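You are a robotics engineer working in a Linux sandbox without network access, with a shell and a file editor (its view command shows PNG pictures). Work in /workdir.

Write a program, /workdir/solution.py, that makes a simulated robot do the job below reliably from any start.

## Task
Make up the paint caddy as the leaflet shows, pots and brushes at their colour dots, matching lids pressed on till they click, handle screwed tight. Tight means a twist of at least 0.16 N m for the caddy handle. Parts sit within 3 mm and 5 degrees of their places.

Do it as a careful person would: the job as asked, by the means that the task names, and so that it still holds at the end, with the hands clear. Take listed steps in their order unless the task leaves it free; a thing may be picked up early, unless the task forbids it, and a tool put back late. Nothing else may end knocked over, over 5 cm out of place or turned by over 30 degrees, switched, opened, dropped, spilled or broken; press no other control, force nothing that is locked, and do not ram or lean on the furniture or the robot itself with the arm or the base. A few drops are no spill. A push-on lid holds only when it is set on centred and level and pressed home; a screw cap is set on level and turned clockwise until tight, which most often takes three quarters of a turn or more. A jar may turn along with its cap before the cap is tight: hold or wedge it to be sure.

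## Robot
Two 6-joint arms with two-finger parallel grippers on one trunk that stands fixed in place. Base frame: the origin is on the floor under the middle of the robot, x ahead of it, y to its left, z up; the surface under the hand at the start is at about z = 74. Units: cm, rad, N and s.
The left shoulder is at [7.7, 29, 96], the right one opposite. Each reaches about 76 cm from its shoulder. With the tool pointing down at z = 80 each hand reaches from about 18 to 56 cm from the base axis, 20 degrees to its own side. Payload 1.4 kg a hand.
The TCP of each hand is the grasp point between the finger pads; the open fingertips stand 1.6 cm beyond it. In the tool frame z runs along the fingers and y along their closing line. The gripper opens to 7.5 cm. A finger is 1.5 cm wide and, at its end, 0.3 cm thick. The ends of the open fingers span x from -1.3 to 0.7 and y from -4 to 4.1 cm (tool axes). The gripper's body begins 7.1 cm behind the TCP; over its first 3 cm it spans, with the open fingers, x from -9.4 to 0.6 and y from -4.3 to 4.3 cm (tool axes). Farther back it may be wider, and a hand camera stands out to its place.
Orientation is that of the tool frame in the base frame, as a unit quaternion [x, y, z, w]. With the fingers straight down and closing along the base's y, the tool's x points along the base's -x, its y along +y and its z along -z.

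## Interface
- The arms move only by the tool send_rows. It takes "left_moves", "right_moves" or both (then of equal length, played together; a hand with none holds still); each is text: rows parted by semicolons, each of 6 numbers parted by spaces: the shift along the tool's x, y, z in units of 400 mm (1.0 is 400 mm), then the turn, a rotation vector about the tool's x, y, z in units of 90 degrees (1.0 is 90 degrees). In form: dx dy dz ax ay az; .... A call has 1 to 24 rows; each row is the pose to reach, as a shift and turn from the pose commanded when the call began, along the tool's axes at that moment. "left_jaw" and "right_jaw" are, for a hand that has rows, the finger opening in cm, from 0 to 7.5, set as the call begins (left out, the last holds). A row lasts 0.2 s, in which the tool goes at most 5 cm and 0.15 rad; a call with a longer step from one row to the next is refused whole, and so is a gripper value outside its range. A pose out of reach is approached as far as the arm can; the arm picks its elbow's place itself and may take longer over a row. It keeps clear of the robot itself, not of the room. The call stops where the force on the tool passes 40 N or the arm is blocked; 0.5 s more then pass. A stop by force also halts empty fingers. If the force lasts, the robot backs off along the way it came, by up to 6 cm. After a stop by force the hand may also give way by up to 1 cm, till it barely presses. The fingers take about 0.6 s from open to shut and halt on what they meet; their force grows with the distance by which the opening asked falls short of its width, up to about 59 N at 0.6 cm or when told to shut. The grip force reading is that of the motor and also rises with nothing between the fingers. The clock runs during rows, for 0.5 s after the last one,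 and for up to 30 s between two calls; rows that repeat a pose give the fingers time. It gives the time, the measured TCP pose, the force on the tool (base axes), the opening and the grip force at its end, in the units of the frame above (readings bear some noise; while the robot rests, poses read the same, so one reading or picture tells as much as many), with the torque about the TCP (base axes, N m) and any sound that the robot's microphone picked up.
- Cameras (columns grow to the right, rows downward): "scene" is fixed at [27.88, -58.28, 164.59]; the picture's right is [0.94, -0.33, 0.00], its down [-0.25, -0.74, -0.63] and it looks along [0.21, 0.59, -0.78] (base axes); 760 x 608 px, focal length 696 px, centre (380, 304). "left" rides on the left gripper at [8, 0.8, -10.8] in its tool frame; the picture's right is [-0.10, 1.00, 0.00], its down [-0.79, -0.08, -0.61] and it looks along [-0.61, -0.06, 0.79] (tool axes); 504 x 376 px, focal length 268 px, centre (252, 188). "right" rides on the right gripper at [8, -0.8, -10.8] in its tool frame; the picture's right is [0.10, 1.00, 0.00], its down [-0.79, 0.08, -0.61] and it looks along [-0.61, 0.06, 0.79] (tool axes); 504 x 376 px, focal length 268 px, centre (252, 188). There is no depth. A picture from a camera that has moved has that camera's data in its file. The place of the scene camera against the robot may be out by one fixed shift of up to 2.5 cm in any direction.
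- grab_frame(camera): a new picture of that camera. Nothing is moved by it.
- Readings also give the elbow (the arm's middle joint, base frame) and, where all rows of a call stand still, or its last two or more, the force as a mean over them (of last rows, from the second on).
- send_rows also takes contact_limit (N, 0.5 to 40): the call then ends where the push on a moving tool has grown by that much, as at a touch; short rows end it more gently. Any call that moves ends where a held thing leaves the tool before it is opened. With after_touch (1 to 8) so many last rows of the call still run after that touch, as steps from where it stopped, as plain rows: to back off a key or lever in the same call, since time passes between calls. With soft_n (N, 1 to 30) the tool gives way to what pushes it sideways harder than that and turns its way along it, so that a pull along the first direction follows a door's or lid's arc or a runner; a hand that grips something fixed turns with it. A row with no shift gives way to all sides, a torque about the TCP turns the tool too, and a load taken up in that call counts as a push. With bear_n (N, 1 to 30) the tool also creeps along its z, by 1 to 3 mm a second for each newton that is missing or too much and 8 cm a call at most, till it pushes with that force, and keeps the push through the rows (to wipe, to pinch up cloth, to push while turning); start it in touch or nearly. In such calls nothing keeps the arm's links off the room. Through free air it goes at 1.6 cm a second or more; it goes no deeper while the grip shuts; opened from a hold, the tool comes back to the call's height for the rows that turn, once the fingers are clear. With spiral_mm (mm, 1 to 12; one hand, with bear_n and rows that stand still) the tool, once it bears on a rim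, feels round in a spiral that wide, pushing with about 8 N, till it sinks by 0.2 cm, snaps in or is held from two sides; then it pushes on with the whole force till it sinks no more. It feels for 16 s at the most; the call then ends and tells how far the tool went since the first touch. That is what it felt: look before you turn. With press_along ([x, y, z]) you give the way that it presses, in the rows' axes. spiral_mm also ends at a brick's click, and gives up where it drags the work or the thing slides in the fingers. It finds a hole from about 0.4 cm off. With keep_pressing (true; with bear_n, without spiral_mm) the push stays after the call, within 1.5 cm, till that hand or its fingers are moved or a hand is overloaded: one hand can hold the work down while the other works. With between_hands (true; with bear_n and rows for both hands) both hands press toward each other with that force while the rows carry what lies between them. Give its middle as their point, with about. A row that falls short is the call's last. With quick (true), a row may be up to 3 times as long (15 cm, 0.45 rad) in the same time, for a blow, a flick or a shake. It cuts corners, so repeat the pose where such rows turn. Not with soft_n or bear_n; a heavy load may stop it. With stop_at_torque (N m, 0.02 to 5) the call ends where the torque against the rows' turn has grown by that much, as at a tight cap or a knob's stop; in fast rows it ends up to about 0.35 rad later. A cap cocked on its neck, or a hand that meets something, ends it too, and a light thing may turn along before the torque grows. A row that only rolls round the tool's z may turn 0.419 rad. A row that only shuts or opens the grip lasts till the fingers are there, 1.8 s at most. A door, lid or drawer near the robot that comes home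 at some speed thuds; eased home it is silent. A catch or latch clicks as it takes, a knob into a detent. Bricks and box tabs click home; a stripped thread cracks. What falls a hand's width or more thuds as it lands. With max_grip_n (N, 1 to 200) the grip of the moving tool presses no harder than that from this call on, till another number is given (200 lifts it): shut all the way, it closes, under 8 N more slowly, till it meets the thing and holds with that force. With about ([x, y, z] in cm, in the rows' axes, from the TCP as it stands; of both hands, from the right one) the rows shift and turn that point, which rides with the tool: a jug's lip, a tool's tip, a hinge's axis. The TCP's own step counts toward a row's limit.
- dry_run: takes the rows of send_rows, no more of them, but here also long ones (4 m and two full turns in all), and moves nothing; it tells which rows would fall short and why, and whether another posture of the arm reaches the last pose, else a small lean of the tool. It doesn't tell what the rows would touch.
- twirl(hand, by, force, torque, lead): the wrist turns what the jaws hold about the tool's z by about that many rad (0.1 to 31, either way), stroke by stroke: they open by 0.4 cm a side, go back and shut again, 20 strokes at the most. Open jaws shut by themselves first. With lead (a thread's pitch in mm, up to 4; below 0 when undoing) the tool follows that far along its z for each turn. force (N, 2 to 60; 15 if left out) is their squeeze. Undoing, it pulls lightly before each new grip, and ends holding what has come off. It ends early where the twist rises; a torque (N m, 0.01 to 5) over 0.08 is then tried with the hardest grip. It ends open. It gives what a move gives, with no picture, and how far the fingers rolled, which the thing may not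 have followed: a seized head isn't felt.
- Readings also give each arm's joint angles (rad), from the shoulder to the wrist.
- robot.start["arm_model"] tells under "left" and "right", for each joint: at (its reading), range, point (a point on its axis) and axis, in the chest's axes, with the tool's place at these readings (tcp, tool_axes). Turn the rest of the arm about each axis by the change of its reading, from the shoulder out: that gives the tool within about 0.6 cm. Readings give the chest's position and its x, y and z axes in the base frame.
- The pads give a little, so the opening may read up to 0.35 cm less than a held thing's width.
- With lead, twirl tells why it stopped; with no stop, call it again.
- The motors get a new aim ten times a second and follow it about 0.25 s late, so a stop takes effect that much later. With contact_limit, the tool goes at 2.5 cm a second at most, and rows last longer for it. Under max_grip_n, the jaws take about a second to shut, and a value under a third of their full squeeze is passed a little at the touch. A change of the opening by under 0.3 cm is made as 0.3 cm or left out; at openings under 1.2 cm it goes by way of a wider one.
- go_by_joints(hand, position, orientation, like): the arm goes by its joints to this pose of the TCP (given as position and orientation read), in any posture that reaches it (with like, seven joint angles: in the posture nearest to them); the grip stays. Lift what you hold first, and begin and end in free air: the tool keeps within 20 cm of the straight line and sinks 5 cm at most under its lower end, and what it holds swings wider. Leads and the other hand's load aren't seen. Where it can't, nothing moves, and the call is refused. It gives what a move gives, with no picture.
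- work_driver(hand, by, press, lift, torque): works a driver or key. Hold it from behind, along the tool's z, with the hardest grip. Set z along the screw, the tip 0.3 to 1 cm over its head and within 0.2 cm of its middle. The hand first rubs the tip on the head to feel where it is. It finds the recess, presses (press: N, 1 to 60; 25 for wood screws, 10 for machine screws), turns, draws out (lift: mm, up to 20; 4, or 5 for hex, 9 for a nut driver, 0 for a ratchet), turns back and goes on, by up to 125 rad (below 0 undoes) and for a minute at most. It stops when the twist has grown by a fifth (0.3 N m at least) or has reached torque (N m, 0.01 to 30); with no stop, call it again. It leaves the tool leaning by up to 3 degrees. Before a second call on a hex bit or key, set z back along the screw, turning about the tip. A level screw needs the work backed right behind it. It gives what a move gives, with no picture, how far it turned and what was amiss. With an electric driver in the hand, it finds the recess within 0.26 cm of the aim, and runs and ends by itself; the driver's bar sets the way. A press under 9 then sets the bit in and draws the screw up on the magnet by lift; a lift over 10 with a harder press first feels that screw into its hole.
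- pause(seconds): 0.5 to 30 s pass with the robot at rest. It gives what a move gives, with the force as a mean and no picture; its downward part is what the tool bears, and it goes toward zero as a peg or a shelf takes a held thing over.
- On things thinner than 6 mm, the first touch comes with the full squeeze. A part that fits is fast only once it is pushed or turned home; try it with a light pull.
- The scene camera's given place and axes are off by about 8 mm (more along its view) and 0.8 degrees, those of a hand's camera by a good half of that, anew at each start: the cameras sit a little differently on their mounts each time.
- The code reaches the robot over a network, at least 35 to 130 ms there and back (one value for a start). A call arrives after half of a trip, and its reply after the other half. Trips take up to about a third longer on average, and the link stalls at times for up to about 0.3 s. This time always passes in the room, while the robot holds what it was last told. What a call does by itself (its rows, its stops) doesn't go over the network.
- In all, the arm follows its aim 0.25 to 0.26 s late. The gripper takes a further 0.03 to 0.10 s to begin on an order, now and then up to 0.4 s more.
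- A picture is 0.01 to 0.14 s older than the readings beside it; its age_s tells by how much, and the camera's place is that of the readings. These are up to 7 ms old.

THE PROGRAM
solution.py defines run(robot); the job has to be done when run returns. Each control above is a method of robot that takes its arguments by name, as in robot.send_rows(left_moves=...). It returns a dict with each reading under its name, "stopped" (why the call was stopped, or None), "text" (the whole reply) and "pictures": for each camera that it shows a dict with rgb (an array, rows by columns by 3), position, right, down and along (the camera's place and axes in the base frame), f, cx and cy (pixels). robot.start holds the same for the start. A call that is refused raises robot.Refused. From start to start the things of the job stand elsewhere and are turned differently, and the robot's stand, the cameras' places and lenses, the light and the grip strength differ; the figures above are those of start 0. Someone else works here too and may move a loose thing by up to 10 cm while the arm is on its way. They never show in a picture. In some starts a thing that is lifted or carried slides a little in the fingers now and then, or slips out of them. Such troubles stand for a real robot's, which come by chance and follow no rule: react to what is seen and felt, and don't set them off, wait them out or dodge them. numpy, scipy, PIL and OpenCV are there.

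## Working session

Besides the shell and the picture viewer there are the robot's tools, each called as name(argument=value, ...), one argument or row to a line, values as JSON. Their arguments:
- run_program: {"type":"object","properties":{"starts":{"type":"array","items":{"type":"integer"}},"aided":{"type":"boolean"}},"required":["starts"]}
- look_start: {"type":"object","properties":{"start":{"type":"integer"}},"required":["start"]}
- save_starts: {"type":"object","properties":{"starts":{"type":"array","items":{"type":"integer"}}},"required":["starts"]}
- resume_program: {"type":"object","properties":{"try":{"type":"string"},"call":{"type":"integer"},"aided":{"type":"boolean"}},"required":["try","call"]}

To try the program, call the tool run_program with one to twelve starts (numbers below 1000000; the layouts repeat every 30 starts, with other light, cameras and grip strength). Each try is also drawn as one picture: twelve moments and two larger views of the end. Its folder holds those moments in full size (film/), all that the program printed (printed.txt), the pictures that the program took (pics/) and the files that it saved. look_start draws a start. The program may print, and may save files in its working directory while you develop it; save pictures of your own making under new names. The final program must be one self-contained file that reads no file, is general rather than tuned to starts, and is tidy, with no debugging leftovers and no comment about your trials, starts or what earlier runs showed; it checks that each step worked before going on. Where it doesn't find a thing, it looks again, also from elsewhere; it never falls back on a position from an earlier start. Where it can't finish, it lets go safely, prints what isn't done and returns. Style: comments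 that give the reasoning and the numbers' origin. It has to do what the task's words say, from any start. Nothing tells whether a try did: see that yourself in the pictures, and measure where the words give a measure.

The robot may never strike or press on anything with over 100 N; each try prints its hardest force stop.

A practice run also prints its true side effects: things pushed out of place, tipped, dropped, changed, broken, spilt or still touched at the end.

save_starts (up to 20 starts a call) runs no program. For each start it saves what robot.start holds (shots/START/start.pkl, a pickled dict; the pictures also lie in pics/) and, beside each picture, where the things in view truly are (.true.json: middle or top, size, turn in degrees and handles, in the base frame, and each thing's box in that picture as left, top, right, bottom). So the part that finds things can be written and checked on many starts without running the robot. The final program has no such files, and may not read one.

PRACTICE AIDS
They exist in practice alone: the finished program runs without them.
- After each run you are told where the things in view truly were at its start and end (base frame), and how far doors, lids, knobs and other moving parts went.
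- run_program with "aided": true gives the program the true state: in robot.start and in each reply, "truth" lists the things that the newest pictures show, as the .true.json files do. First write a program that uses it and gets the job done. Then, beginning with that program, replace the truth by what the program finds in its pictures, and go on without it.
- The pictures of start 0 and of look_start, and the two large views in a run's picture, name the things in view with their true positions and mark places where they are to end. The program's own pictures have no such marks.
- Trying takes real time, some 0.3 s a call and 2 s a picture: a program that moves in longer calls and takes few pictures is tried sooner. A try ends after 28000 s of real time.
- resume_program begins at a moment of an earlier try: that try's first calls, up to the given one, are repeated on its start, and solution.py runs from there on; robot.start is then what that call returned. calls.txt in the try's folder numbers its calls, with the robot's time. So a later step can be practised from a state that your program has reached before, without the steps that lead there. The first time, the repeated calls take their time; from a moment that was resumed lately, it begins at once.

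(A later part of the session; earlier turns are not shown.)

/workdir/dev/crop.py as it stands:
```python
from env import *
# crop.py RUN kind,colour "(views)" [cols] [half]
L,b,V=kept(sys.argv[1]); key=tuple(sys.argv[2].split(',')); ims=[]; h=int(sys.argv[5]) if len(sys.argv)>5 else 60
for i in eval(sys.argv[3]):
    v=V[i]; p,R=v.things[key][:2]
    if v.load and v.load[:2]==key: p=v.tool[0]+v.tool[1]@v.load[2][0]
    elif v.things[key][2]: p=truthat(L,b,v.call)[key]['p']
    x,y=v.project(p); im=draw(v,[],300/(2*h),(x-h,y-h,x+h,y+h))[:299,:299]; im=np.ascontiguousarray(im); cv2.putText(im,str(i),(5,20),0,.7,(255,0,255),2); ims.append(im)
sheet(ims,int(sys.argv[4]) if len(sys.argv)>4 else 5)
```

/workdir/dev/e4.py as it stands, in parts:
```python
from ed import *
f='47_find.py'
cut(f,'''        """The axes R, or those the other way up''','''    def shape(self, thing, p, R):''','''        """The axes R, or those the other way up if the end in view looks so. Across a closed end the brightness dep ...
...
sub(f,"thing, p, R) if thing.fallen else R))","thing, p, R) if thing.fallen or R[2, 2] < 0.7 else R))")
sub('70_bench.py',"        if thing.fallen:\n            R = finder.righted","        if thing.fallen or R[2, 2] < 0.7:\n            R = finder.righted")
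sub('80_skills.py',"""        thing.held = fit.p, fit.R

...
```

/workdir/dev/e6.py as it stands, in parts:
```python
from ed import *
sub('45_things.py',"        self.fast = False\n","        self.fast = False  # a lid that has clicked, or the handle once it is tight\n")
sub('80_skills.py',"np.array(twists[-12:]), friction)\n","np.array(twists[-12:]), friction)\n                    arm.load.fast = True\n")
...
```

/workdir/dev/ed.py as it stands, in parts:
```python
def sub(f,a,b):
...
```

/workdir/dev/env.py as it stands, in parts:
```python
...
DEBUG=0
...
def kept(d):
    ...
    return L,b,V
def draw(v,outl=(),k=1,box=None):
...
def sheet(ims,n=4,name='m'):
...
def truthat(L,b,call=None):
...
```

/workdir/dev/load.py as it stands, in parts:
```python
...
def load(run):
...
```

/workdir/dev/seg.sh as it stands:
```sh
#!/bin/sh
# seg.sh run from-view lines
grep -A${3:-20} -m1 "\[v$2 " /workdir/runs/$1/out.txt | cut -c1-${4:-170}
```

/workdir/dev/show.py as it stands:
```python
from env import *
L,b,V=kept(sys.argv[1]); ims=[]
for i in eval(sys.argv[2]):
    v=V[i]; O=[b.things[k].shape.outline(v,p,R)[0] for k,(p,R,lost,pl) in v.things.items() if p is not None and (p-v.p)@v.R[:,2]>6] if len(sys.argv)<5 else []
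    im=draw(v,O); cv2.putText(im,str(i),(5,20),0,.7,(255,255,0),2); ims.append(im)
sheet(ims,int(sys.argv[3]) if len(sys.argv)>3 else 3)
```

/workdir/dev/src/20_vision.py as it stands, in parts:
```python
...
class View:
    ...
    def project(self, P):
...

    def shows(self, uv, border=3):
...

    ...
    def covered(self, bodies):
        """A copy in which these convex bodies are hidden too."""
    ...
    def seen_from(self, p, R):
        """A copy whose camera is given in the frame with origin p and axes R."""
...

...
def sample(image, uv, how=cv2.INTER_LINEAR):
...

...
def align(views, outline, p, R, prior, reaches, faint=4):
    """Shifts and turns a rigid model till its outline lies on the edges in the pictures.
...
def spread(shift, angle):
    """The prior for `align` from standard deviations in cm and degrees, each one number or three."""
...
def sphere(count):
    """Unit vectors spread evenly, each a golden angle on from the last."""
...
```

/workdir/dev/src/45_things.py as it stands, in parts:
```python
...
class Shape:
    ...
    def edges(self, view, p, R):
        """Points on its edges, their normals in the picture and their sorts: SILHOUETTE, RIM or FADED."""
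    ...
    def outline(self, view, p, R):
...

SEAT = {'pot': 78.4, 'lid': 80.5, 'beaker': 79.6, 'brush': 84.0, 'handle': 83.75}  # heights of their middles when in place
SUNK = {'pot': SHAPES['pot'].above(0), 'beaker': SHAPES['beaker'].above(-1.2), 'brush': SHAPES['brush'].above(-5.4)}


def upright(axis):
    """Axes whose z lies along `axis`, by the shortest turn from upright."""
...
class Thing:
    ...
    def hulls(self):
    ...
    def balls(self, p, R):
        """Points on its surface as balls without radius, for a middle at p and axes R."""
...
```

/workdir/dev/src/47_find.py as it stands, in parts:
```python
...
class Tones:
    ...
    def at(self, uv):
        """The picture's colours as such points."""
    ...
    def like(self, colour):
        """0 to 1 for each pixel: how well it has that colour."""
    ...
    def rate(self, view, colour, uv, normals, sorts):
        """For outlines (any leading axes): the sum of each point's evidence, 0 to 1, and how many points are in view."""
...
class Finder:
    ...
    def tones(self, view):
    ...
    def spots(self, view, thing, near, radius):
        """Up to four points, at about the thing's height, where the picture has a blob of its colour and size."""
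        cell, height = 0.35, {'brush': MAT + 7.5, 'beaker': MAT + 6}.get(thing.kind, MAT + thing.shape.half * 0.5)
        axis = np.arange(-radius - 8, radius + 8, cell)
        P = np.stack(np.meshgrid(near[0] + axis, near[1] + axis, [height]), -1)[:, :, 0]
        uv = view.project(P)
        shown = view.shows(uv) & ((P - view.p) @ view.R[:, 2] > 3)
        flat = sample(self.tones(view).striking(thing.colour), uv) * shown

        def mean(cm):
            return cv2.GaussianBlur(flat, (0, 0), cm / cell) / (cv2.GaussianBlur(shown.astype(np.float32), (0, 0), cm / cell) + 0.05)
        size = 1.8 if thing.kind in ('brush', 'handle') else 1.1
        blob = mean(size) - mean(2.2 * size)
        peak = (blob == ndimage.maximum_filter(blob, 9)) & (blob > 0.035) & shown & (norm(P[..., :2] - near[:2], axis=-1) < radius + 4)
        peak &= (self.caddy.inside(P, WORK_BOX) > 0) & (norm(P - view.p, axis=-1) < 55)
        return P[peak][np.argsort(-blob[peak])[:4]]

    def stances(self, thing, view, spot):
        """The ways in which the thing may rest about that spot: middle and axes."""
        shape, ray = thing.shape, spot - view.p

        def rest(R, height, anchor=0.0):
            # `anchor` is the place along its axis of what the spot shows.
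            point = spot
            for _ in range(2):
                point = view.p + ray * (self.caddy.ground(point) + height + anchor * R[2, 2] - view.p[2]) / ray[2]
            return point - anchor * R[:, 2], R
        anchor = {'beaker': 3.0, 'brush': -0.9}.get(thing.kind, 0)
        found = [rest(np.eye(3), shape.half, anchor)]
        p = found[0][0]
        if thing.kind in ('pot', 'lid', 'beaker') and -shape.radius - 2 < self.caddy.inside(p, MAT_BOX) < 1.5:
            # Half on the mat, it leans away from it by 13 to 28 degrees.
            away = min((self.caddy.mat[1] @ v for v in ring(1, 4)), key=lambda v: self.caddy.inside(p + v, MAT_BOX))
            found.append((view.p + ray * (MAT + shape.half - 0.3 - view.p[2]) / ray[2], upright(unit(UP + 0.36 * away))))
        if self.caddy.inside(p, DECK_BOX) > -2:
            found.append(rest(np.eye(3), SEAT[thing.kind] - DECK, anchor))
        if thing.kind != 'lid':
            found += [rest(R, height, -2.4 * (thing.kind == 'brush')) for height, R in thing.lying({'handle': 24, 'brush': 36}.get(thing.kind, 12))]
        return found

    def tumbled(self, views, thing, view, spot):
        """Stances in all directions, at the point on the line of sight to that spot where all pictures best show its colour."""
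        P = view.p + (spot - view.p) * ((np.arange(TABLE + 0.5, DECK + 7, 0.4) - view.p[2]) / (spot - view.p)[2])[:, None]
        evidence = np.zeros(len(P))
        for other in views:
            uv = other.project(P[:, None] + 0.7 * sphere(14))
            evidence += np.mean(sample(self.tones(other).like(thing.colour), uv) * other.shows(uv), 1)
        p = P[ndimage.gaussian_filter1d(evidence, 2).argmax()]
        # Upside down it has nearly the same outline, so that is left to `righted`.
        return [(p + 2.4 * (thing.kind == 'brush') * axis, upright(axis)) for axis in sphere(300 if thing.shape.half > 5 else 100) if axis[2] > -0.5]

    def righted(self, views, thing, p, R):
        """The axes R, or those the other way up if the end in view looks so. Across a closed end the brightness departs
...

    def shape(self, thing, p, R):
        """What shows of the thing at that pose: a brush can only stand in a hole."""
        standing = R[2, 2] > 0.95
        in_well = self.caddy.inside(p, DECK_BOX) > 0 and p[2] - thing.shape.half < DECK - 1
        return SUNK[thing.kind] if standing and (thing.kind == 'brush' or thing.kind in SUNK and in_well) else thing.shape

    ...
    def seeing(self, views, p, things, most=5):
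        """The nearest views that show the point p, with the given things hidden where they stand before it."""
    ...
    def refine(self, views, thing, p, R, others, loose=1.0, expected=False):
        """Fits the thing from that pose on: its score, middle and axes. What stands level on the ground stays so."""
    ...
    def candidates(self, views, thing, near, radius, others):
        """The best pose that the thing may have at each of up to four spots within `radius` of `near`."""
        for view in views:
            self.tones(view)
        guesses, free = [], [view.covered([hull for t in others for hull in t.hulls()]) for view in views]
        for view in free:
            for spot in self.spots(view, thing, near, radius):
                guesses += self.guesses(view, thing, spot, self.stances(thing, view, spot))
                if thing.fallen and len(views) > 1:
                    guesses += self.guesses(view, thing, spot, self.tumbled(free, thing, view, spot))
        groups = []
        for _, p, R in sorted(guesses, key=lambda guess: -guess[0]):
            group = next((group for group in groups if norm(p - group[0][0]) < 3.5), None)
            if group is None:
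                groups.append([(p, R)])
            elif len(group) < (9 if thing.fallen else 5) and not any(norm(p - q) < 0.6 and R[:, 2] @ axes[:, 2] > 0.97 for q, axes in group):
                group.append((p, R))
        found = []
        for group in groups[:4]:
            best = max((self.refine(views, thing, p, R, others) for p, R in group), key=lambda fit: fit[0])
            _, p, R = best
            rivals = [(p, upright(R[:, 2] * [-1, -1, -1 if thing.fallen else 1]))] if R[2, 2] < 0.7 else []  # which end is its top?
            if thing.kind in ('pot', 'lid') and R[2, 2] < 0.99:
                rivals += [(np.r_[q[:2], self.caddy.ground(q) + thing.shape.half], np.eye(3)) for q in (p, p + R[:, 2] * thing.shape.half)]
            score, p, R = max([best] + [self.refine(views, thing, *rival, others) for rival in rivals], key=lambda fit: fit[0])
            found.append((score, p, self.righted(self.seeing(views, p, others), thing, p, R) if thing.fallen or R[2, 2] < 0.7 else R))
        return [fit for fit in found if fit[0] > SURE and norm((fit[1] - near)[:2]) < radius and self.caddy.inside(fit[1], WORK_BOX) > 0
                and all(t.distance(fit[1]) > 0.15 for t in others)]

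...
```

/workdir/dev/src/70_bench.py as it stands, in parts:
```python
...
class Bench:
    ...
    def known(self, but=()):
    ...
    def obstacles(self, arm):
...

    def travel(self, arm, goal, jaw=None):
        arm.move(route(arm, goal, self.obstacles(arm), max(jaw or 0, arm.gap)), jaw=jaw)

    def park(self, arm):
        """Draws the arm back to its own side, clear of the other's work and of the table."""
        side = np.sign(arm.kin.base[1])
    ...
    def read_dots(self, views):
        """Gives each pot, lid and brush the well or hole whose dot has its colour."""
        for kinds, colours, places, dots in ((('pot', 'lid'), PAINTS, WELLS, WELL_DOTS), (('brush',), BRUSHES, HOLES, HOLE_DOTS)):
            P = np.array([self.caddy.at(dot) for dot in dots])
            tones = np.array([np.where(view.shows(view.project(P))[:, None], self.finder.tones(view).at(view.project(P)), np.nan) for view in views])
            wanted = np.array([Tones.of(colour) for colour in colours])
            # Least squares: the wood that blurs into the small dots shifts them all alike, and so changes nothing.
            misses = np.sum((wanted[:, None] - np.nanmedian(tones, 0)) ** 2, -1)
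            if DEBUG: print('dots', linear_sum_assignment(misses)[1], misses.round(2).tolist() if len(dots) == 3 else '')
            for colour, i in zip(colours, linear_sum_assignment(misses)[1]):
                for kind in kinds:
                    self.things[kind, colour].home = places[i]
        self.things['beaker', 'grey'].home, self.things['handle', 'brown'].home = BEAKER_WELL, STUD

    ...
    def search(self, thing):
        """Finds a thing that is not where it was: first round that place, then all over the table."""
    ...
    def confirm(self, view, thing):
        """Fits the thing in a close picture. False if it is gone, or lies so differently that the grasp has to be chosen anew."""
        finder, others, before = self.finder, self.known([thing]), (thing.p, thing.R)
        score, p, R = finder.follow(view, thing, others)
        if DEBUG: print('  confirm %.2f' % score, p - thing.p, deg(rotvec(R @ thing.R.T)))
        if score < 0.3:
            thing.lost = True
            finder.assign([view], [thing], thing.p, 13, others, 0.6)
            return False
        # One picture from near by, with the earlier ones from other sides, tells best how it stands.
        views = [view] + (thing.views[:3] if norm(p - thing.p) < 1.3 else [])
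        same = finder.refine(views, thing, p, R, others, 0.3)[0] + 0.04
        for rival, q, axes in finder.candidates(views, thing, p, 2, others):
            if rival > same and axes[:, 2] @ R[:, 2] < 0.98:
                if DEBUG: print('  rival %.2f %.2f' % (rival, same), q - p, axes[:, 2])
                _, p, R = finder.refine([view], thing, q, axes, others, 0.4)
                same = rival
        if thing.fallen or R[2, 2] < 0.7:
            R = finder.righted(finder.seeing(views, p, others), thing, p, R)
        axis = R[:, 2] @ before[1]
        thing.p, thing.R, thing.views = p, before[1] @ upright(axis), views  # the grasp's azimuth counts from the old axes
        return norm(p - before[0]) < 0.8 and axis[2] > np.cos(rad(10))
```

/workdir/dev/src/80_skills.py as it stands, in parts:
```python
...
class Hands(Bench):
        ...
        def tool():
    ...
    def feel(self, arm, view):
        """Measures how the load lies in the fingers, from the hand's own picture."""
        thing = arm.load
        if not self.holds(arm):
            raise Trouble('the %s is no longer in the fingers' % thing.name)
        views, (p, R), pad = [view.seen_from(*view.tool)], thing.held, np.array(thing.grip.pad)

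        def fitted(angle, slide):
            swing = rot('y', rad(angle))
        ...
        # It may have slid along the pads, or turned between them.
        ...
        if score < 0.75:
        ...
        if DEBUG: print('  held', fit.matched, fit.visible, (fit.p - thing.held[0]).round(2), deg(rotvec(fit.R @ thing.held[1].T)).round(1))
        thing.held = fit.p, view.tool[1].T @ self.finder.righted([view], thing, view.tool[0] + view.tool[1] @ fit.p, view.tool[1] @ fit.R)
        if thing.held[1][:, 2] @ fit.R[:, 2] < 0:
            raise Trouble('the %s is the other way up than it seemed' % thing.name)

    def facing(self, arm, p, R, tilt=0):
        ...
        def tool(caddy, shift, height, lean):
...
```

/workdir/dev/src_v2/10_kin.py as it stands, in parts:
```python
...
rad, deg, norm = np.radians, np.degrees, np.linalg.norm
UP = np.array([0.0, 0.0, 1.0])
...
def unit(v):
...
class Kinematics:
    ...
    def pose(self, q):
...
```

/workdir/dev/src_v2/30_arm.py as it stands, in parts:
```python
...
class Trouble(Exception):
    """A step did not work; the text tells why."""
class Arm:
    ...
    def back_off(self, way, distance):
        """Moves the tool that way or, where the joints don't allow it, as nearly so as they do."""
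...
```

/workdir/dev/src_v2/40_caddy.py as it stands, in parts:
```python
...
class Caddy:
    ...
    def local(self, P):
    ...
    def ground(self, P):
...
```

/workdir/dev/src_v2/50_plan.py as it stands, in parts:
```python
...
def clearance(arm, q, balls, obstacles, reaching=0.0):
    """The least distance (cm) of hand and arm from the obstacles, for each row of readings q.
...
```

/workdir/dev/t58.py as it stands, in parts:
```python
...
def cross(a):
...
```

View /workdir/v/m.png

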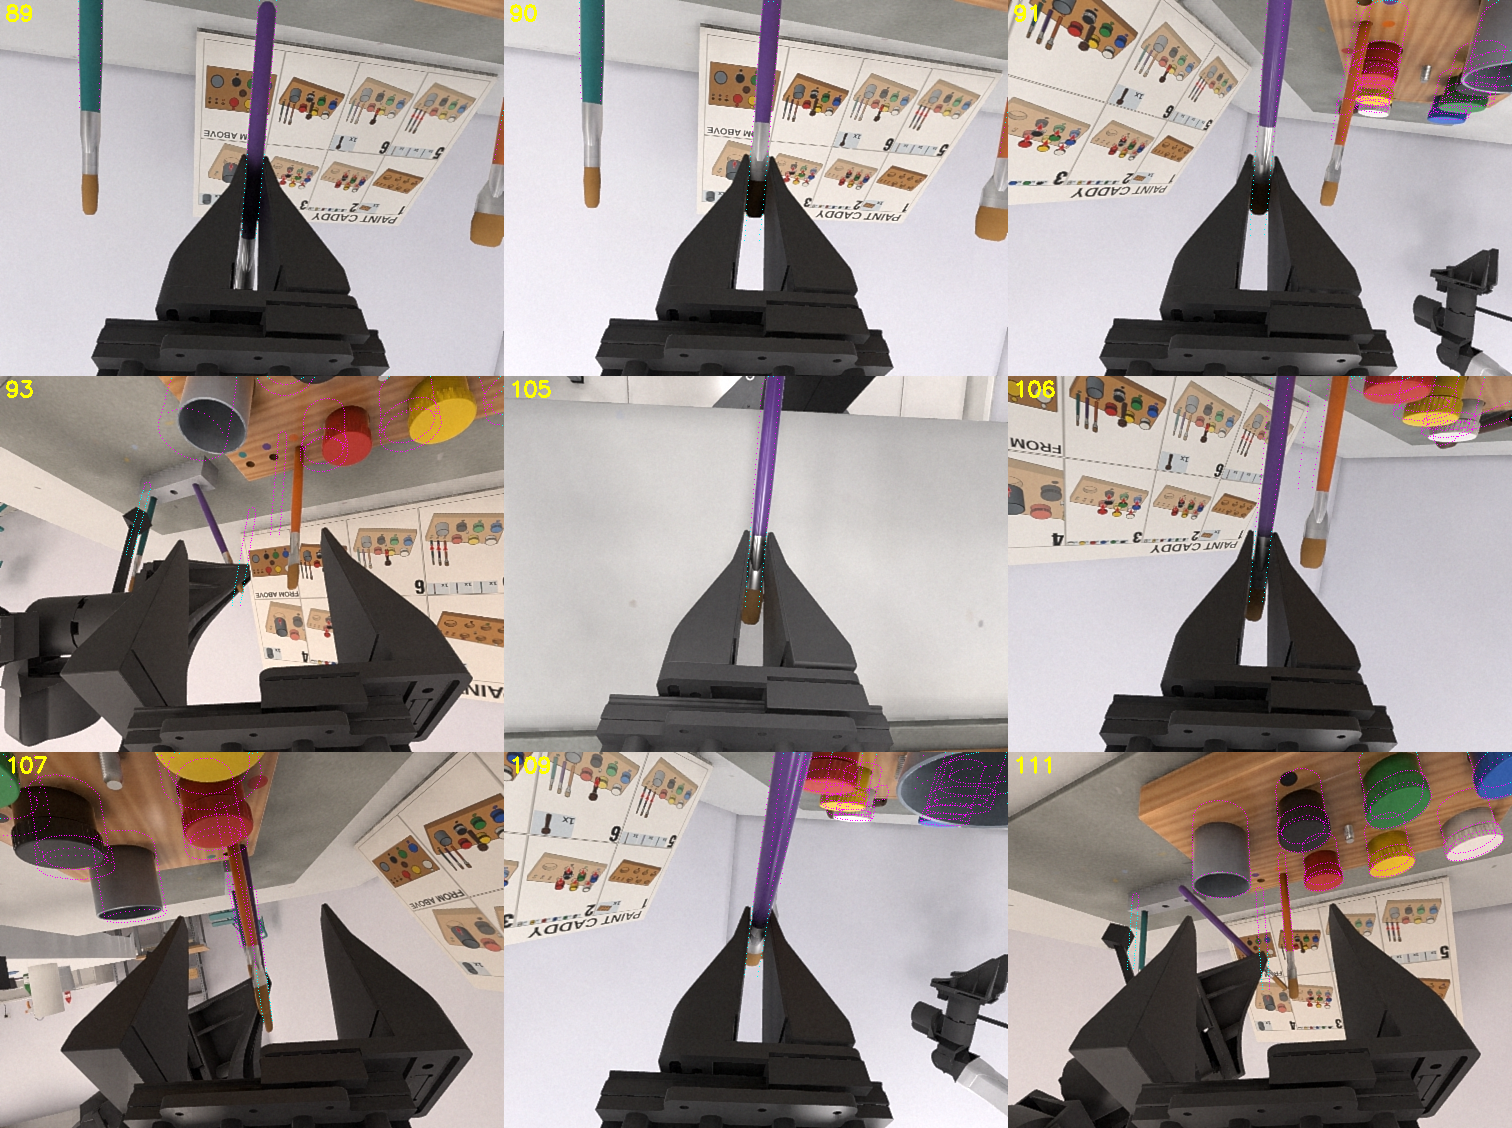

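```bash
cd /workdir/dev; ./seg.sh 029_start163 122 16 200| grep -v TRUE; echo; ./seg.sh 029_start167 186 26 200 | grep -v TRUE; grep -l 'held thing left the tool;' ../runs/02*/out.txt; cat calls.py
```

```text
  [v122 c737]  held 53 55 [-0.01 -0.    0.02] [ 0.1 -0.  -0. ]
  down [0.14 0.03 0.14]
brown handle plan 4.2 right 4.1 55 120 1 None
  [v123 c749]  confirm 0.90 [ 0.13 -0.53 -0.14] [0.29 0.42 0.21]
  at [0.01 0.07 0.01] gap 2.99 39.9
  [v124 c758]  held 127 127 [ 0.22  0.01 -0.25] [0.2 1.  0.1]
the right arm was stopped: stopped in row 12 (right hand): the held thing left the tool; the commanded pose is now the measured one
search brown handle
  [v125 c769]  [v126 c772]  found brown handle 0.91 [-23.21 -10.67  -3.03] [-0.5  -0.86  0.07]
brown handle plan 5.3 left 4.1 70 230 1 None
  [v127 c776]  confirm 0.79 [0.07 0.06 0.35] [ 5.12 -1.7  -1.26]
  at [-0.06 -0.09  0.18] gap 3.04 40.5
  [v128 c785]  held 119 119 [-0.05  0.02  0.09] [-0.1 -0.2  0.7]
  [v129 c789]  held 114 119 [-0.01 -0.01  0.08] [ 0.1 -1.  -0.1]
  [v130 c793]  [v131 c796]  watched 2 130 132 0.68 [ 0.3  -0.09  0.07] [-2.47 -5.26 -0.17] [array([  6.,  27., -12.]), array([21., 23., -5.])] mid [0.34 0.04 8.  ]
  over [-0.03  0.13  0.48] [-0.02 -0.04  0.2 ]
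  in [-0.18  0.12 -0.75] [0. 0. 2.]

  [v186 c895]  confirm 0.57 [-0.14  0.07  0.21] [0.34 0.59 0.31]
  at [ 0.02 -0.    0.16] gap 2.96 50.5
  [v187 c904]  held 64 67 [0.14 0.01 0.  ] [0.1 0.2 0. ]
the left arm was stopped: stopped in row 7 (left hand): the held thing left the tool; the commanded pose is now the measured one
search brown handle
  [v188 c913]  [v189 c916]  found brown handle 0.76 [-3.07 15.48 -2.31] [-1.   -0.03  0.08]
brown handle plan 8.1 left 4.1 -55 0 2 (array([36., -6., 75.]), array([-0.5 ,  0.86,  0.06]))
  [v190 c919]  confirm 0.58 [-0.25 -0.06  0.37] [-1.59 -0.51 -0.06]
  at [ 0.03 -0.03  0.1 ] gap 3.04 49.8
  [v191 c927]  held 55 61 [ 0.12 -0.   -0.04] [0.1 0.2 0.1]
  [v192 c930]  held 58 61 [-0.    0.01 -0.  ] [-0.1 -0.  -0. ]
  down [0.07 0.07 0.19]
brown handle plan 4.5 right 4.1 55 120 1 None
  [v193 c942]  confirm 0.89 [ 0.21 -0.52 -0.23] [-3.36  0.26  2.  ]
  at [0.02 0.08 0.23] gap 3.04 50.3
the right arm was stopped: stopped in row 8 (right hand): the held thing left the tool; the commanded pose is now the measured one
search brown handle
  [v194 c958]  [v195 c961]  found brown handle 0.87 [-18.12 -19.64  -3.23] [-0.46  0.88  0.09]
brown handle plan 4.4 right 4.1 60 120 1 None
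  [v196 c964]  confirm 0.92 [-0.2  -0.21 -0.2 ] [-1.46 -1.86 -0.21]
  at [-0.01  0.06  0.2 ] gap 3.04 49.8
  [v197 c972]  held 123 123 [ 0.37  0.07 -0.27] [-0.3  0.6  0.5]
  [v198 c976]  held 123 123 [ 0.01 -0.   -0.  ] [ 0.1 -0.2 -0. ]
  [v199 c980]  [v200 c983]  watched 2 116 126 0.52 [ 0.01 -0.14 -0.02] [ 1.25 -1.29 -0.1 ] [array([ 14., -24., -12.]), array([30., -8., -6.])] mid [-0.2  -0.31  7.92]
  over [-0.05  0.02  0.42] [ 0.17 -0.06  0.08]
  in [-0.06  0.01  0.03] [-2. -1.  4.]
  in [ 0.05 -0.22 -0.81] [ 0. -1.  4.]
../runs/025_start153/out.txt
../runs/028_start156/out.txt
../runs/029_start163/out.txt
../runs/029_start167/out.txt
from env import *
L,b,V=kept(sys.argv[1]); side=sys.argv[2]; a=b.arms[side]
for i in range(int(sys.argv[3]),int(sys.argv[4])):
    l=L['log'][i]; r=l['r']
    if 'left_position' in r:
        a.read_own(r); p,R=a.pose(a.q); kw=l['kw']; mv=[k for k in kw if 'moves' in k]
        last=np.array([float(x) for x in kw[mv[0]].split(';')[-1].split()])*[40,40,40,90,90,90] if mv else ''
        print(i,l['call'][:4],mv and mv[0][0],mv and kw[mv[0]].count(';')+1,last,b.caddy.local(p),deg(a.q).round(0),'m%.2f'%a.kin.margin(a.q),np.round(r[side+'_force']),r[side+'_finger_gap'],(r['stopped'] or '')[:60],'REACH' if 'out of reach' in r['text'] else '')
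```

```bash
cd /workdir/dev; cat > t83.py <<'E'
import re,glob,sys
import numpy as np
for d in sorted(glob.glob('/workdir/runs/'+sys.argv[1])):
    cur=None;n=0;out=[]
    for l in open(d+'/out.txt'):
        m=re.match(r'(?:\s*\[v\d+ c\d+\])*(\w+ \w+) plan',l)
        if m: cur=m[1]; n=0
        m=re.search(r'\[v(\d+) c\d+\]  held (\d+) (\d+) \[(.*?)\] \[(.*?)\]',l)
        if m:
            n+=1; dp=np.array(m[4].split(),float); dr=np.array(m[5].split(),float)
            if n>1 and (np.linalg.norm(dp)>.4 or np.linalg.norm(dr)>5): out.append('v%s %s#%d %s/%s %.1fcm %.0fdeg'%(m[1],cur,n,m[2],m[3],np.linalg.norm(dp),np.linalg.norm(dr)))
    print(d[-3:],'; '.join(out)[:400])
E
python t83.py '02[589]*'
```

```text
142 v85 purple brush#2 56/58 0.8cm 3deg; v91 teal brush#2 57/59 0.5cm 1deg
143 
144 
145 
146 v30 red pot#2 58/59 0.1cm 5deg; v96 purple brush#2 49/49 0.4cm 1deg; v123 brown handle#3 104/106 0.5cm 4deg; v165 brown handle#3 101/101 0.5cm 3deg
147 
148 
149 v60 white lid#2 68/73 0.5cm 3deg
153 
154 
150 v120 blue lid#2 77/78 0.5cm 1deg
151 v65 white lid#3 75/75 0.4cm 6deg; v86 blue lid#3 61/66 0.5cm 7deg; v88 blue lid#5 50/51 0.0cm 7deg; v155 blue lid#68 57/78 1.4cm 4deg; v159 blue lid#72 54/83 1.3cm 6deg; v160 blue lid#73 33/82 0.2cm 7deg; v255 purple brush#2 54/58 0.6cm 2deg
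152 
155 
156 v194 yellow lid#2 38/62 0.5cm 6deg; v200 yellow lid#8 60/65 0.8cm 27deg; v206 yellow lid#3 59/71 0.5cm 2deg; v213 yellow lid#10 63/74 0.5cm 2deg; v220 yellow lid#6 66/74 0.5cm 0deg; v250 blue lid#7 66/73 0.3cm 8deg; v252 blue lid#9 65/70 0.2cm 6deg
157 v124 purple brush#2 53/56 0.6cm 1deg; v150 teal brush#2 42/44 1.0cm 1deg
158 v226 green lid#8 61/77 0.4cm 0deg; v270 black lid#8 59/73 0.5cm 4deg
159 v143 purple brush#2 56/56 0.5cm 0deg; v155 brown handle#2 44/138 0.6cm 2deg; v156 brown handle#3 38/127 1.3cm 0deg; v160 brown handle#5 28/124 1.1cm 0deg
160 v145 purple brush#2 24/24 0.8cm 6deg
161 
162 v30 red pot#2 80/83 0.2cm 6deg
163 v116 teal brush#2 54/55 0.4cm 2deg
164 v109 teal brush#2 54/54 0.4cm 1deg
165 v141 teal brush#2 48/49 0.7cm 0deg
166 v91 purple brush#3 47/50 0.2cm 18deg; v98 purple brush#6 34/47 0.6cm 1deg; v120 purple brush#9 52/62 0.6cm 2deg; v124 purple brush#2 53/57 0.7cm 24deg; v131 purple brush#3 50/51 0.7cm 3deg; v132 purple brush#4 45/49 0.2cm 8deg; v145 purple brush#6 50/50 0.5cm 13deg
167 
168 v143 purple brush#2 57/57 0.5cm 1deg; v149 teal brush#2 52/54 0.6cm 1deg
169 v92 purple brush#2 49/52 0.5cm 2deg
```

```bash
cd /workdir/dev; python crop.py 029_start165 lid,white "(55,56,57,58,59,66,67,68,69,70)" 5 50; cp ../v/m.png ../v/a.png; ./seg.sh 029_start167 77 22 200 | grep -v TRUE; grep -A3 'v195 ' ../runs/029_start166/out.txt | cut -c1-300 | tail -4;  python show.py 029_start167 "(78,79,111,112)" 2
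```

```text
  [v77 c444]  held 55 55 [ 0.05 -0.   -0.13] [ 0.   0.7 -0.1]
INJECT drop orange brush [  3.09 -23.27  16.53]
held thing left the tool (injected)
search orange brush
  [v78 c455]  [v79 c458]  found orange brush 0.69 [  7.39 -21.8   -2.87] [-0.95 -0.3   0.02]
there is no way to take the orange brush
search orange brush
  [v80 c463]  [v81 c466]  found orange brush 0.88 [ 12.06 -20.27  -3.08] [ 0.95  0.31 -0.01]
there is no way to take the orange brush
search orange brush
  [v82 c471]  [v83 c474]  found orange brush 0.82 [  7.43 -21.83  -2.84] [-0.95 -0.31  0.02]
there is no way to take the orange brush
search orange brush
  [v84 c479]  [v85 c482]  found orange brush 0.89 [ 12.   -20.31  -3.02] [ 0.95  0.31 -0.03]
orange brush plan 14.4 right 0.0 135 20 2 (array([27., -3., 74.]), array([0., 1., 0.]))
purple brush plan 10.4 right 0.0 75 20 2 (array([27., -3., 74.]), array([0.5 , 0.87, 0.  ]))
  [v86 c486]  confirm 0.93 [ 0.12  0.05 -0.03] [0.09 0.1  0.11]
  at [-0.02  0.04  0.31] gap 0.82 49.7
  [v87 c495]  held 52 53 [-0.01 -0.   -0.25] [ 0.   0.2 -0.1]
INJECT drop purple brush [ -3.09 -19.05   7.36]
held thing left the tool (injected)
search purple brush
  [v88 c506]  [v89 c509]  found purple brush 0.88 [  4.   -21.65  -2.86] [0.93 0.36 0.02]
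  [v195 c1270]  in place? grey beaker 77 115 0.48 [-0.12  0.21  0.07] [-0.02  0.01  1.  ]
    TRUE [0.2 1.9 1.2] tilt 0 yaw -68.0 [76.3, 82.9]
== grey beaker True clock 2263
there is no way to take the purple brush
```

View /workdir/v/a.png

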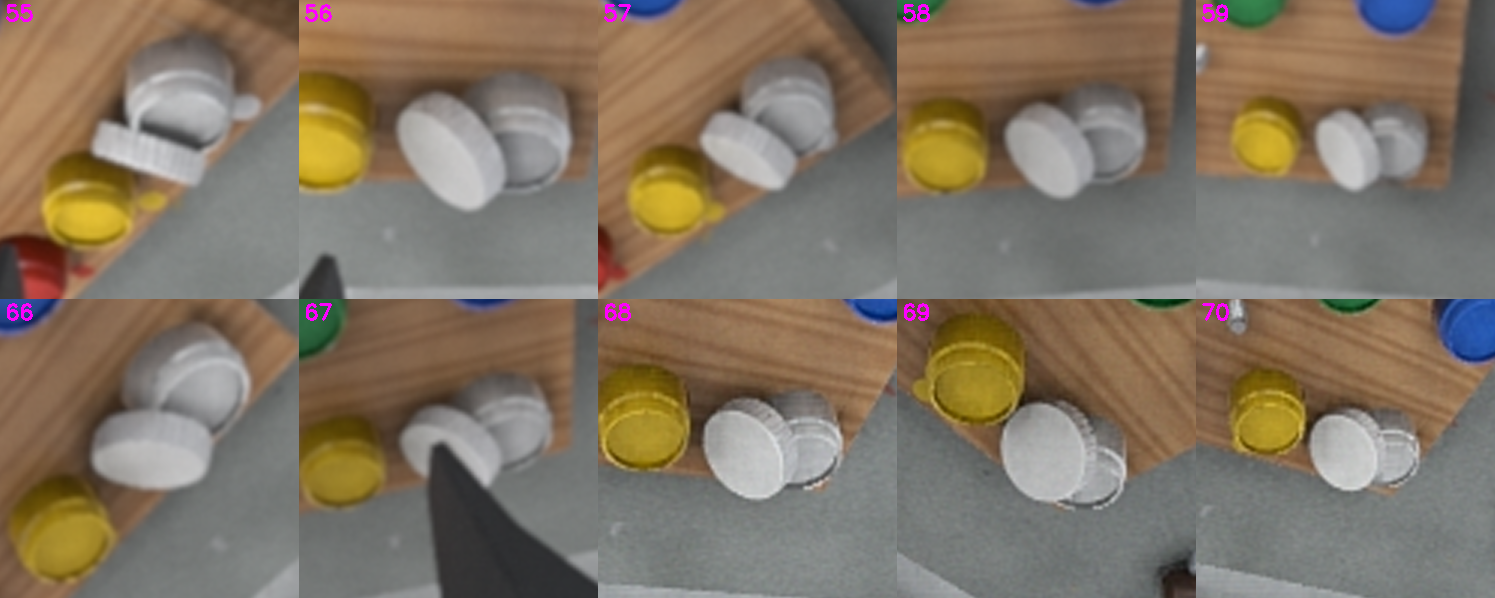

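View /workdir/v/m.png

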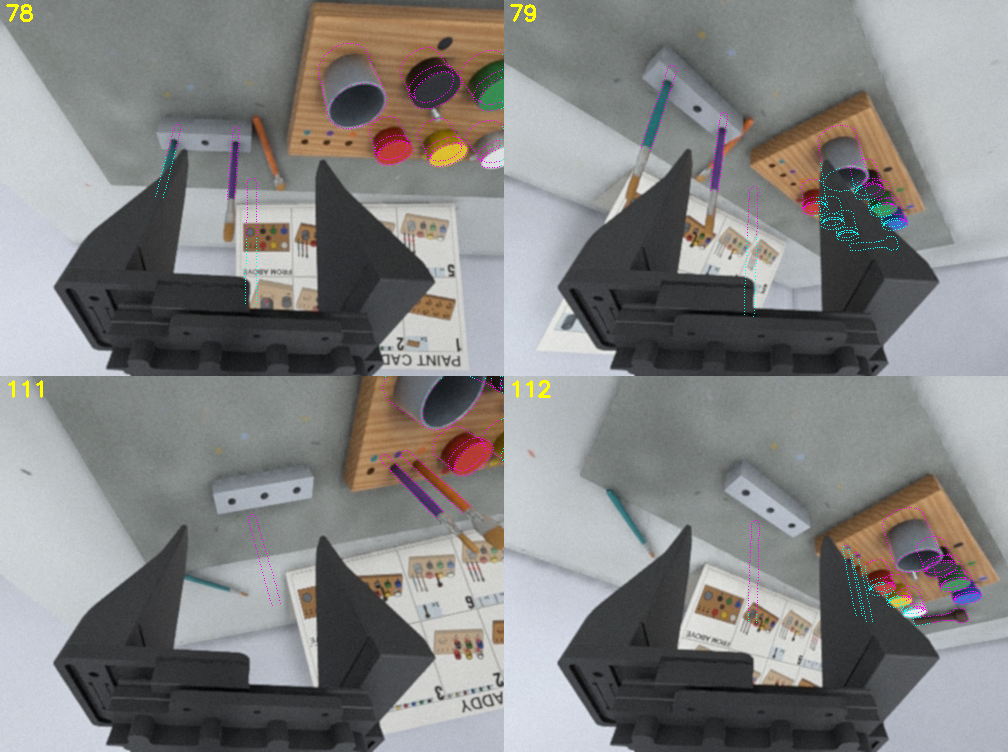

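```bash
cd /workdir/dev; cat > t84.py <<'E'
from env import *
L,b,V=kept('029_start165'); key=('lid','white'); v=V[57]; known=[]
for k,(p,R,lost,pl) in v.things.items():
    th=b.things[k]; th.p,th.R=p,R
    if p is not None and not lost and k!=key: known.append(th)
th=b.things[key]; th.fallen=True; T=truthat(L,b,V[58].call)[key]; print(T); F=b.finder
for vs in (V[57:59],V[57:60],V[57:68]):
    p=T['p']; R=upright(b.caddy.R@np.array([0,-np.sin(rad(T['tilt'])),np.cos(rad(T['tilt']))]))
    s,p,R=F.refine(vs,th,p,R,known); see=F.seeing(vs,p,known)
    print(s,b.caddy.local(p),R[:,2],[ (F.tones(w).at(w.project(p+.55*R[:,2])[None])/.3).round(2) for w in see])
    for w in see:
        P,n,so=th.shape.edges(w,p,R); print('  ',len(P),F.tones(w).rate(w,'white',w.project(P),n,so))
    for w in vs[:3]:
        fw=w.covered([h for t in known for h in t.hulls()]); sp=F.spots(fw,th,p,22); print('  spots',b.caddy.local(sp))
E
python t84.py
```

```text
{'name': 'white pot lid', 'centre': [59.0, 7.7, 80.0], 'size': [4.0, 4.0, 1.1], 'yaw': -106.0, 'tilt': 44, 'foot_top_z': [78.0, 82.1], 'p': array([59.51,  6.04, 80.  ])}
0.7877526640386413 [4.13 4.36 1.8 ] [ 0.03 -0.67  0.75] [array([[1.48, 0.04, 0.03]], dtype=float32), array([[1.44, 0.03, 0.01]], dtype=float32)]
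   51 (np.float64(25.581659511064856), np.int64(31))
   52 (np.float64(43.76794337324819), np.int64(52))
  spots [[-14.3   -0.87  -3.22]
 [-13.89 -13.82  -3.22]]
  spots [[21.68 15.04 -3.22]
 [ 2.52 -4.3  -3.22]]
0.8604386203900982 [4.09 4.37 1.83] [ 0.02 -0.67  0.74] [array([[1.48, 0.04, 0.03]], dtype=float32), array([[1.44, 0.03, 0.01]], dtype=float32), array([[1.58, 0.03, 0.02]], dtype=float32)]
   51 (np.float64(24.919403037515686), np.int64(30))
   52 (np.float64(43.5981524879322), np.int64(52))
   44 (np.float64(19.15230768831081), np.int64(21))
  spots [[-14.33  -0.86  -3.22]
 [-13.93 -13.81  -3.22]]
  spots [[21.65 15.04 -3.22]
 [ 2.48 -4.29 -3.22]]
  spots []
0.7788712619673499 [4.14 4.3  1.78] [ 0.03 -0.68  0.73] [array([[1.36, 0.03, 0.01]], dtype=float32), array([[1.44, 0.03, 0.01]], dtype=float32), array([[1.48, 0.04, 0.03]], dtype=float32), array([[ 0.4 ,  0.05, -0.02]], dtype=float32), array([[ 1.57,  0.03, -0.  ]], dtype=float32)]
   59 (np.float64(30.83764934650239), np.int64(35))
   52 (np.float64(43.9803215782515), np.int64(52))
   49 (np.float64(25.661509816571723), np.int64(31))
   53 (np.float64(26.663707341022583), np.int64(31))
   33 (np.float64(17.658314188322585), np.int64(20))
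  spots [[-14.29  -0.93  -3.22]
 [-13.88 -13.88  -3.22]]
  spots [[ 2.53 -4.35 -3.22]]
  spots []
```

```bash
cd /workdir/dev; cat > e5.py <<'E'
from ed import *
f='47_find.py'
sub(f,"blob = mean(size) - mean(2.2 * size)","blob = (mean(size) - mean(2.2 * size)) * shown")
sub(f,"(blob > 0.035) & shown & (norm","(blob > 0.035) & (norm")
sub(f,'''    def shape(self, thing, p, R):''','''    def headed(self, views, p, R):
        """A brush's pose, or the one end for end if it is at the other end of its painted shaft that a head stands out from the ground."""
        def head(end):
            signs = [0]
            for view in views:
                P = p + (PAINTED.mean() + end * np.linspace(7, 10.4, 12))[:, None] * R[:, 2]
                uv = view.project(P + np.array([0, -1.7, 1.7])[:, None, None] * unit(np.cross(R[:, 2], view.p - p)))
                tones = self.tones(view).at(uv)
                signs += list(np.clip(norm(tones[1:] - tones[0], axis=-1).min(0) / 0.06 - 1, -1, 1)[view.shows(uv).all(0)])
            return np.mean(signs)
        return (p + 2 * PAINTED.mean() * R[:, 2], R * [1, -1, -1]) if head(-1) > head(1) + 0.3 else (p, R)

    def slid(self, views, brush, p, R):
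        """How far along its length a brush lies from that pose. Its outline hardly tells that; the ends of its paint do."""
        shifts, heights = np.arange(-8, 8, 0.1), np.arange(-17, 12, 0.1)
        evidence = np.zeros(len(heights))
        for view in views:
            P = p + heights[:, None] * R[:, 2]
            uv = view.project(P + np.array([0, -0.2, 0.2])[:, None, None] * unit(np.cross(R[:, 2], view.p - p)))
            tones = self.tones(view)
            lit = sample(tones.channels[0].astype(np.float32), uv[0]) > 0.25  # between the fingers it is too dark to tell
            evidence += (sample(tones.like(brush.colour), uv).max(0) - 0.4) * (view.shows(uv[0]) & lit & ((P - view.p) @ view.R[:, 2] > 3))
        painted = (heights > PAINTED[0] + shifts[:, None]) & (heights < PAINTED[1] + shifts[:, None])
        shift = shifts[np.argmax(painted @ evidence - 1.5 * np.abs(shifts))]
        return shift * (abs(shift) > 0.8)

    def shape(self, thing, p, R):''')
sub('45_things.py','''

SEAT = {''','''PAINTED = np.array([-8.4, 3.6])  # the coloured part of a brush
SEAT = {''')
sub(f,"rest(R, height, -2.4 * (thing.kind == 'brush'))","rest(R, height, PAINTED.mean() * (thing.kind == 'brush'))")
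sub(f,"[(p + 2.4 * (thing.kind == 'brush') * axis, upright(axis)) for axis in sphere(300 if thing.shape.half > 5 else 100) if axis[2] > -0.5]",
"""[(p - PAINTED.mean() * (thing.kind == 'brush') * axis, upright(axis))
                for axis in sphere(300 if thing.shape.half > 5 else 100) if axis[2] > -0.5]""")
sub(f,'''            found.append((score, p, self.righted(self.seeing(views, p, others), thing, p, R) if thing.fallen or R[2, 2] < 0.7 else R))
''','''            found.append((score, *self.oriented(views, thing, p, R, others)))
''')
sub(f,'''    def shape(self, thing, p, R):''','''    def oriented(self, views, thing, p, R, others):
        """The pose, checked for what outlines leave open in a thing that lies or has fallen."""
        if thing.fallen or R[2, 2] < 0.7:
            views = self.seeing(views, p, others)
            R = self.righted(views, thing, p, R)
        if thing.kind == 'brush' and R[2, 2] < 0.7:
            return self.headed(views, p + self.slid(views, thing, p, R) * R[:, 2], R)
        return p, R

    def shape(self, thing, p, R):''')
sub('70_bench.py','''        if thing.fallen or R[2, 2] < 0.7:
            R = finder.righted(finder.seeing(views, p, others), thing, p, R)
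''','''        p, R = finder.oriented(views, thing, p, R, others)
''')
sub('70_bench.py','''    def travel(self, arm, goal, jaw=None):
''','''    def travel(self, arm, goal, jaw=None):
        for _ in range(3):  # a load that has slid down in the fingers is lifted clear first
            if arm.load and clearance(arm, arm.q, arm.load.balls(*arm.load.held), self.obstacles(arm)) < 0:
                arm.back_off(UP, 3)
''')
sub('80_skills.py','''        thing.held = fit.p, view.tool[1].T @ self.finder.righted([view], thing, view.tool[0] + view.tool[1] @ fit.p, view.tool[1] @ fit.R)
        if thing.held[1][:, 2] @ fit.R[:, 2] < 0:
            raise Trouble('the %s is the other way up than it seemed' % thing.name)
''','''        self.finder.tones(view)
        views = [view.seen_from(*view.tool)]
        slid = self.finder.slid(views, thing, fit.p, fit.R) if thing.kind == 'brush' else 0
        if DEBUG and slid: print('slid', slid)
        thing.held = fit.p + slid * fit.R[:, 2], self.finder.righted(views, thing, fit.p, fit.R)
        if thing.held[1][:, 2] @ fit.R[:, 2] < 0:
            raise Trouble('the %s is the other way up than it seemed' % thing.name)
''')
sub('80_skills.py','''        self.finder.tones(view)
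        views = [view.seen_from(*view.tool)]
        slid''','''        slid''')
sub('80_skills.py','''        views, (p, R), pad = [view.seen_from''','''        self.finder.tones(view)  # this takes the camera's place in the room, so it comes first
        views, (p, R), pad = [view.seen_from''')
E
python e5.py; sed -n '/^def sample/,/^def /p' src/20_vision.py; python t77.py '029_start16[567]' lid,brush;  python t77.py '028_start15[25]' brush; python t77.py '029_start16[01]' brush
cat > t85.py <<'E'
from env import *
import collections
n=collections.Counter()
for d in sorted(glob.glob('/workdir/runs/'+sys.argv[1])):
    L,b,V=kept(d); F=b.finder
    for i,v in enumerate(V):
        if not v.load or v.load[0]=='handle': continue
        th=b.things[v.load[:2]]; F.tones(v); vs=[v.seen_from(*v.tool)]; p,R=v.load[2]
        fit=align(vs,th.shape.outline,p,R,spread((.3,.1,.3),2),(5,3,2,2)); n[th.kind]+=1
        if th.kind=='brush':
            s=F.slid(vs,th,fit.p,fit.R)
            if s: print(d[-3:],i,th.name,'slid %.1f'%s)
        elif F.righted(vs,th,fit.p,fit.R)[:,2]@fit.R[:,2]<0: print(d[-3:],i,th.name,'flip',fit.matched,fit.visible)
        del v.tones
print(n)
E
python t85.py '02[59]*'
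```

```text
def sample(image, uv, how=cv2.INTER_LINEAR):
    flat = uv.reshape(-1, 1, 2).astype(np.float32)
    step = 30000  # remap takes fewer than 2**15 rows
    parts = [cv2.remap(image, flat[i:i + step], None, how, borderMode=cv2.BORDER_REPLICATE)
             for i in range(0, max(len(flat), 1), step) if len(flat)]
    return np.concatenate(parts or [np.zeros(0)]).reshape(uv.shape[:-1] + image.shape[2:])


# Brightness and two opponent colours. Brightness counts less, as shade and shadow make edges in it alone.
OPPONENT = np.array([[0.577, 0.577, 0.577], [0.707, -0.707, 0], [0.408, 0.408, -0.816]]) * [[0.45], [1], [1]]


def find_edges(view, uv, normals, reach, tint):
165 ('lid', 'white') 57 2 ('0.57', array([4.07, 4.62, 1.57]), 'tilt 32') | true (array([4.3, 4.3, 1.6]), 44) 1s
166 ('lid', 'yellow') 56 2 ('0.98', array([ -1.45, -23.28,  -2.95]), 'tilt 0') | true (array([ -1.6, -23.3,  -3. ]), 0) 0s
166 ('brush', 'teal') 147 2 ('0.95', array([  6.81, -31.5 ,   4.81]), 'tilt 0') | true (array([  6.8, -31.5,   4.9]), 0) 1s
166 ('brush', 'purple') 196 2 ('0.96', array([-28.88, -15.33,  -4.01]), 'tilt 90') | true (array([-29. , -15.4,  -3.9]), 90) 1s
167 ('brush', 'orange') 78 2 ('0.69', array([ 11.95, -20.3 ,  -2.95]), 'tilt 91') | true (array([ 12. , -20.3,  -3. ]), 90) 1s
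167 ('brush', 'purple') 88 2 ('0.88', array([  4.  , -21.65,  -2.86]), 'tilt 89') | true (array([  4. , -21.6,  -3. ]), 90) 1s
167 ('brush', 'teal') 111 18 MISS | true (array([ 26.2, -39.3,  -3.6]), 94) 5s
152 ('brush', 'orange') 103 2 ('0.92', array([ 10.4 , -18.6 ,  -2.94]), 'tilt 90') | true (array([ 10.5, -18.5,  -3. ]), 90) 1s
155 ('brush', 'teal') 78 9 ('0.77', array([ 12.94, -31.37,  -1.18]), 'tilt 103') | true (array([ 12.8, -31.3,  -1.2]), 103) 2s
160 ('brush', 'purple') 132 9 ('0.52', array([ 14.1 , -16.18,  -3.11]), 'tilt 90') | true (array([ 13.8, -16.4,  -3. ]), 90) 2s
161 ('brush', 'orange') 82 2 ('0.92', array([  3.55, -21.16,  -2.81]), 'tilt 89') | true (array([  3.4, -21.2,  -2.9]), 89) 1s
146 25 red pot flip 65 73
146 26 red pot flip 65 73
149 25 red pot flip 61 69
149 26 red pot flip 61 69
153 29 yellow pot flip 59 74
153 30 yellow pot flip 60 75
153 60 white lid flip 68 79
160 41 yellow pot flip 61 68
160 42 yellow pot flip 62 68
160 144 purple brush slid 7.9
160 145 purple brush slid 7.9
160 147 purple brush slid -1.6
160 148 purple brush slid -1.7
161 85 orange brush slid -4.0
161 86 orange brush slid -2.8
161 89 orange brush slid -0.9
163 33 yellow pot flip 56 73
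163 34 yellow pot flip 53 74
164 33 yellow pot flip 63 71
164 34 yellow pot flip 61 69
166 90 purple brush slid -6.2
166 91 purple brush slid -6.1
166 94 purple brush slid -4.7
166 95 purple brush slid -4.7
166 98 purple brush slid -4.8
166 103 purple brush slid -4.2
166 105 purple brush slid -4.3
166 109 purple brush slid -3.0
166 112 purple brush slid -3.0
166 113 purple brush slid -3.0
166 116 purple brush slid -3.1
166 117 purple brush slid -2.8
166 120 purple brush slid -2.5
166 121 purple brush slid -2.3
166 123 purple brush slid -4.2
166 124 purple brush slid -1.7
166 131 purple brush slid -2.2
166 132 purple brush slid -1.9
166 141 purple brush slid -2.0
166 189 grey beaker flip 67 76
166 190 grey beaker flip 68 76
167 95 orange brush slid -6.6
168 33 yellow pot flip 34 48
168 34 yellow pot flip 59 62
168 193 yellow lid flip 66 67
168 195 yellow lid flip 65 67
Counter({'lid': 314, 'pot': 285, 'brush': 170, 'beaker': 48})
```

```bash
cd /workdir/dev; cat > t86.py <<'E'
from env import *
ims=[]
for d,I in (('029_start160',(144,145,147)),('029_start161',(85,86,89)),('029_start167',(95,96,97))):
    L,b,V=kept(d)
    for i in I:
        v=V[i]; O=[]
        if v.load:
            p,R=v.load[2]; p,R=v.tool[0]+v.tool[1]@p,v.tool[1]@R
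            O=[b.things[v.load[:2]].shape.outline(v,p,R)[0]]
        im=draw(v,O); cv2.putText(im,'%s %d'%(d[-3:],i),(5,20),0,.7,(255,0,255),2); ims.append(im)
sheet(ims,3)
E
python t86.py; ./seg.sh 029_start161 84 12 150;
```

```text
  [v84 c483]  confirm 0.83 [0.06 0.03 0.78] [-3.98  2.83 -0.15]
  at [-0.26 -0.33  0.15] gap 0.78 47.1
  [v85 c492]  held 53 54 [ 0.75 -0.02 -0.01] [ 0.1 -3.4  0.1]
  [v86 c495]  held 56 56 [0.1  0.01 0.25] [0.1 0.1 0.1]
  down [-0.23 -0.21  0.42]
orange brush plan 5.3 right 0.0 65 60 1 None
  [v87 c504]  confirm 0.94 [-0.22  0.51  0.02] [ 0.77 -0.56  0.38]
  at [-0.1  -0.35  0.15] gap 0.82 45.1
  [v88 c514]  held 60 60 [-0.03  0.02 -0.12] [-0.1  0.8  0.3]
  [v89 c518]  held 58 59 [-0.05 -0.01 -0.01] [0.  1.1 0.1]
  [v90 c522]  [v91 c525]  watched 2 101 102 0.72 [ 0.13 -0.12 -0.13] [ 1.23 -1.28 -0.  ] [array([ 27., -14.,  -2.]), array([ 14., -23.,  -9.])] mid [-
    TRUE [-0.2  0.1  9.4] tilt 1 yaw 121.0 [79.4, 96.2]
  over [ 0.07 -0.08  0.65] [ 0.04 -0.37  0.12]
```

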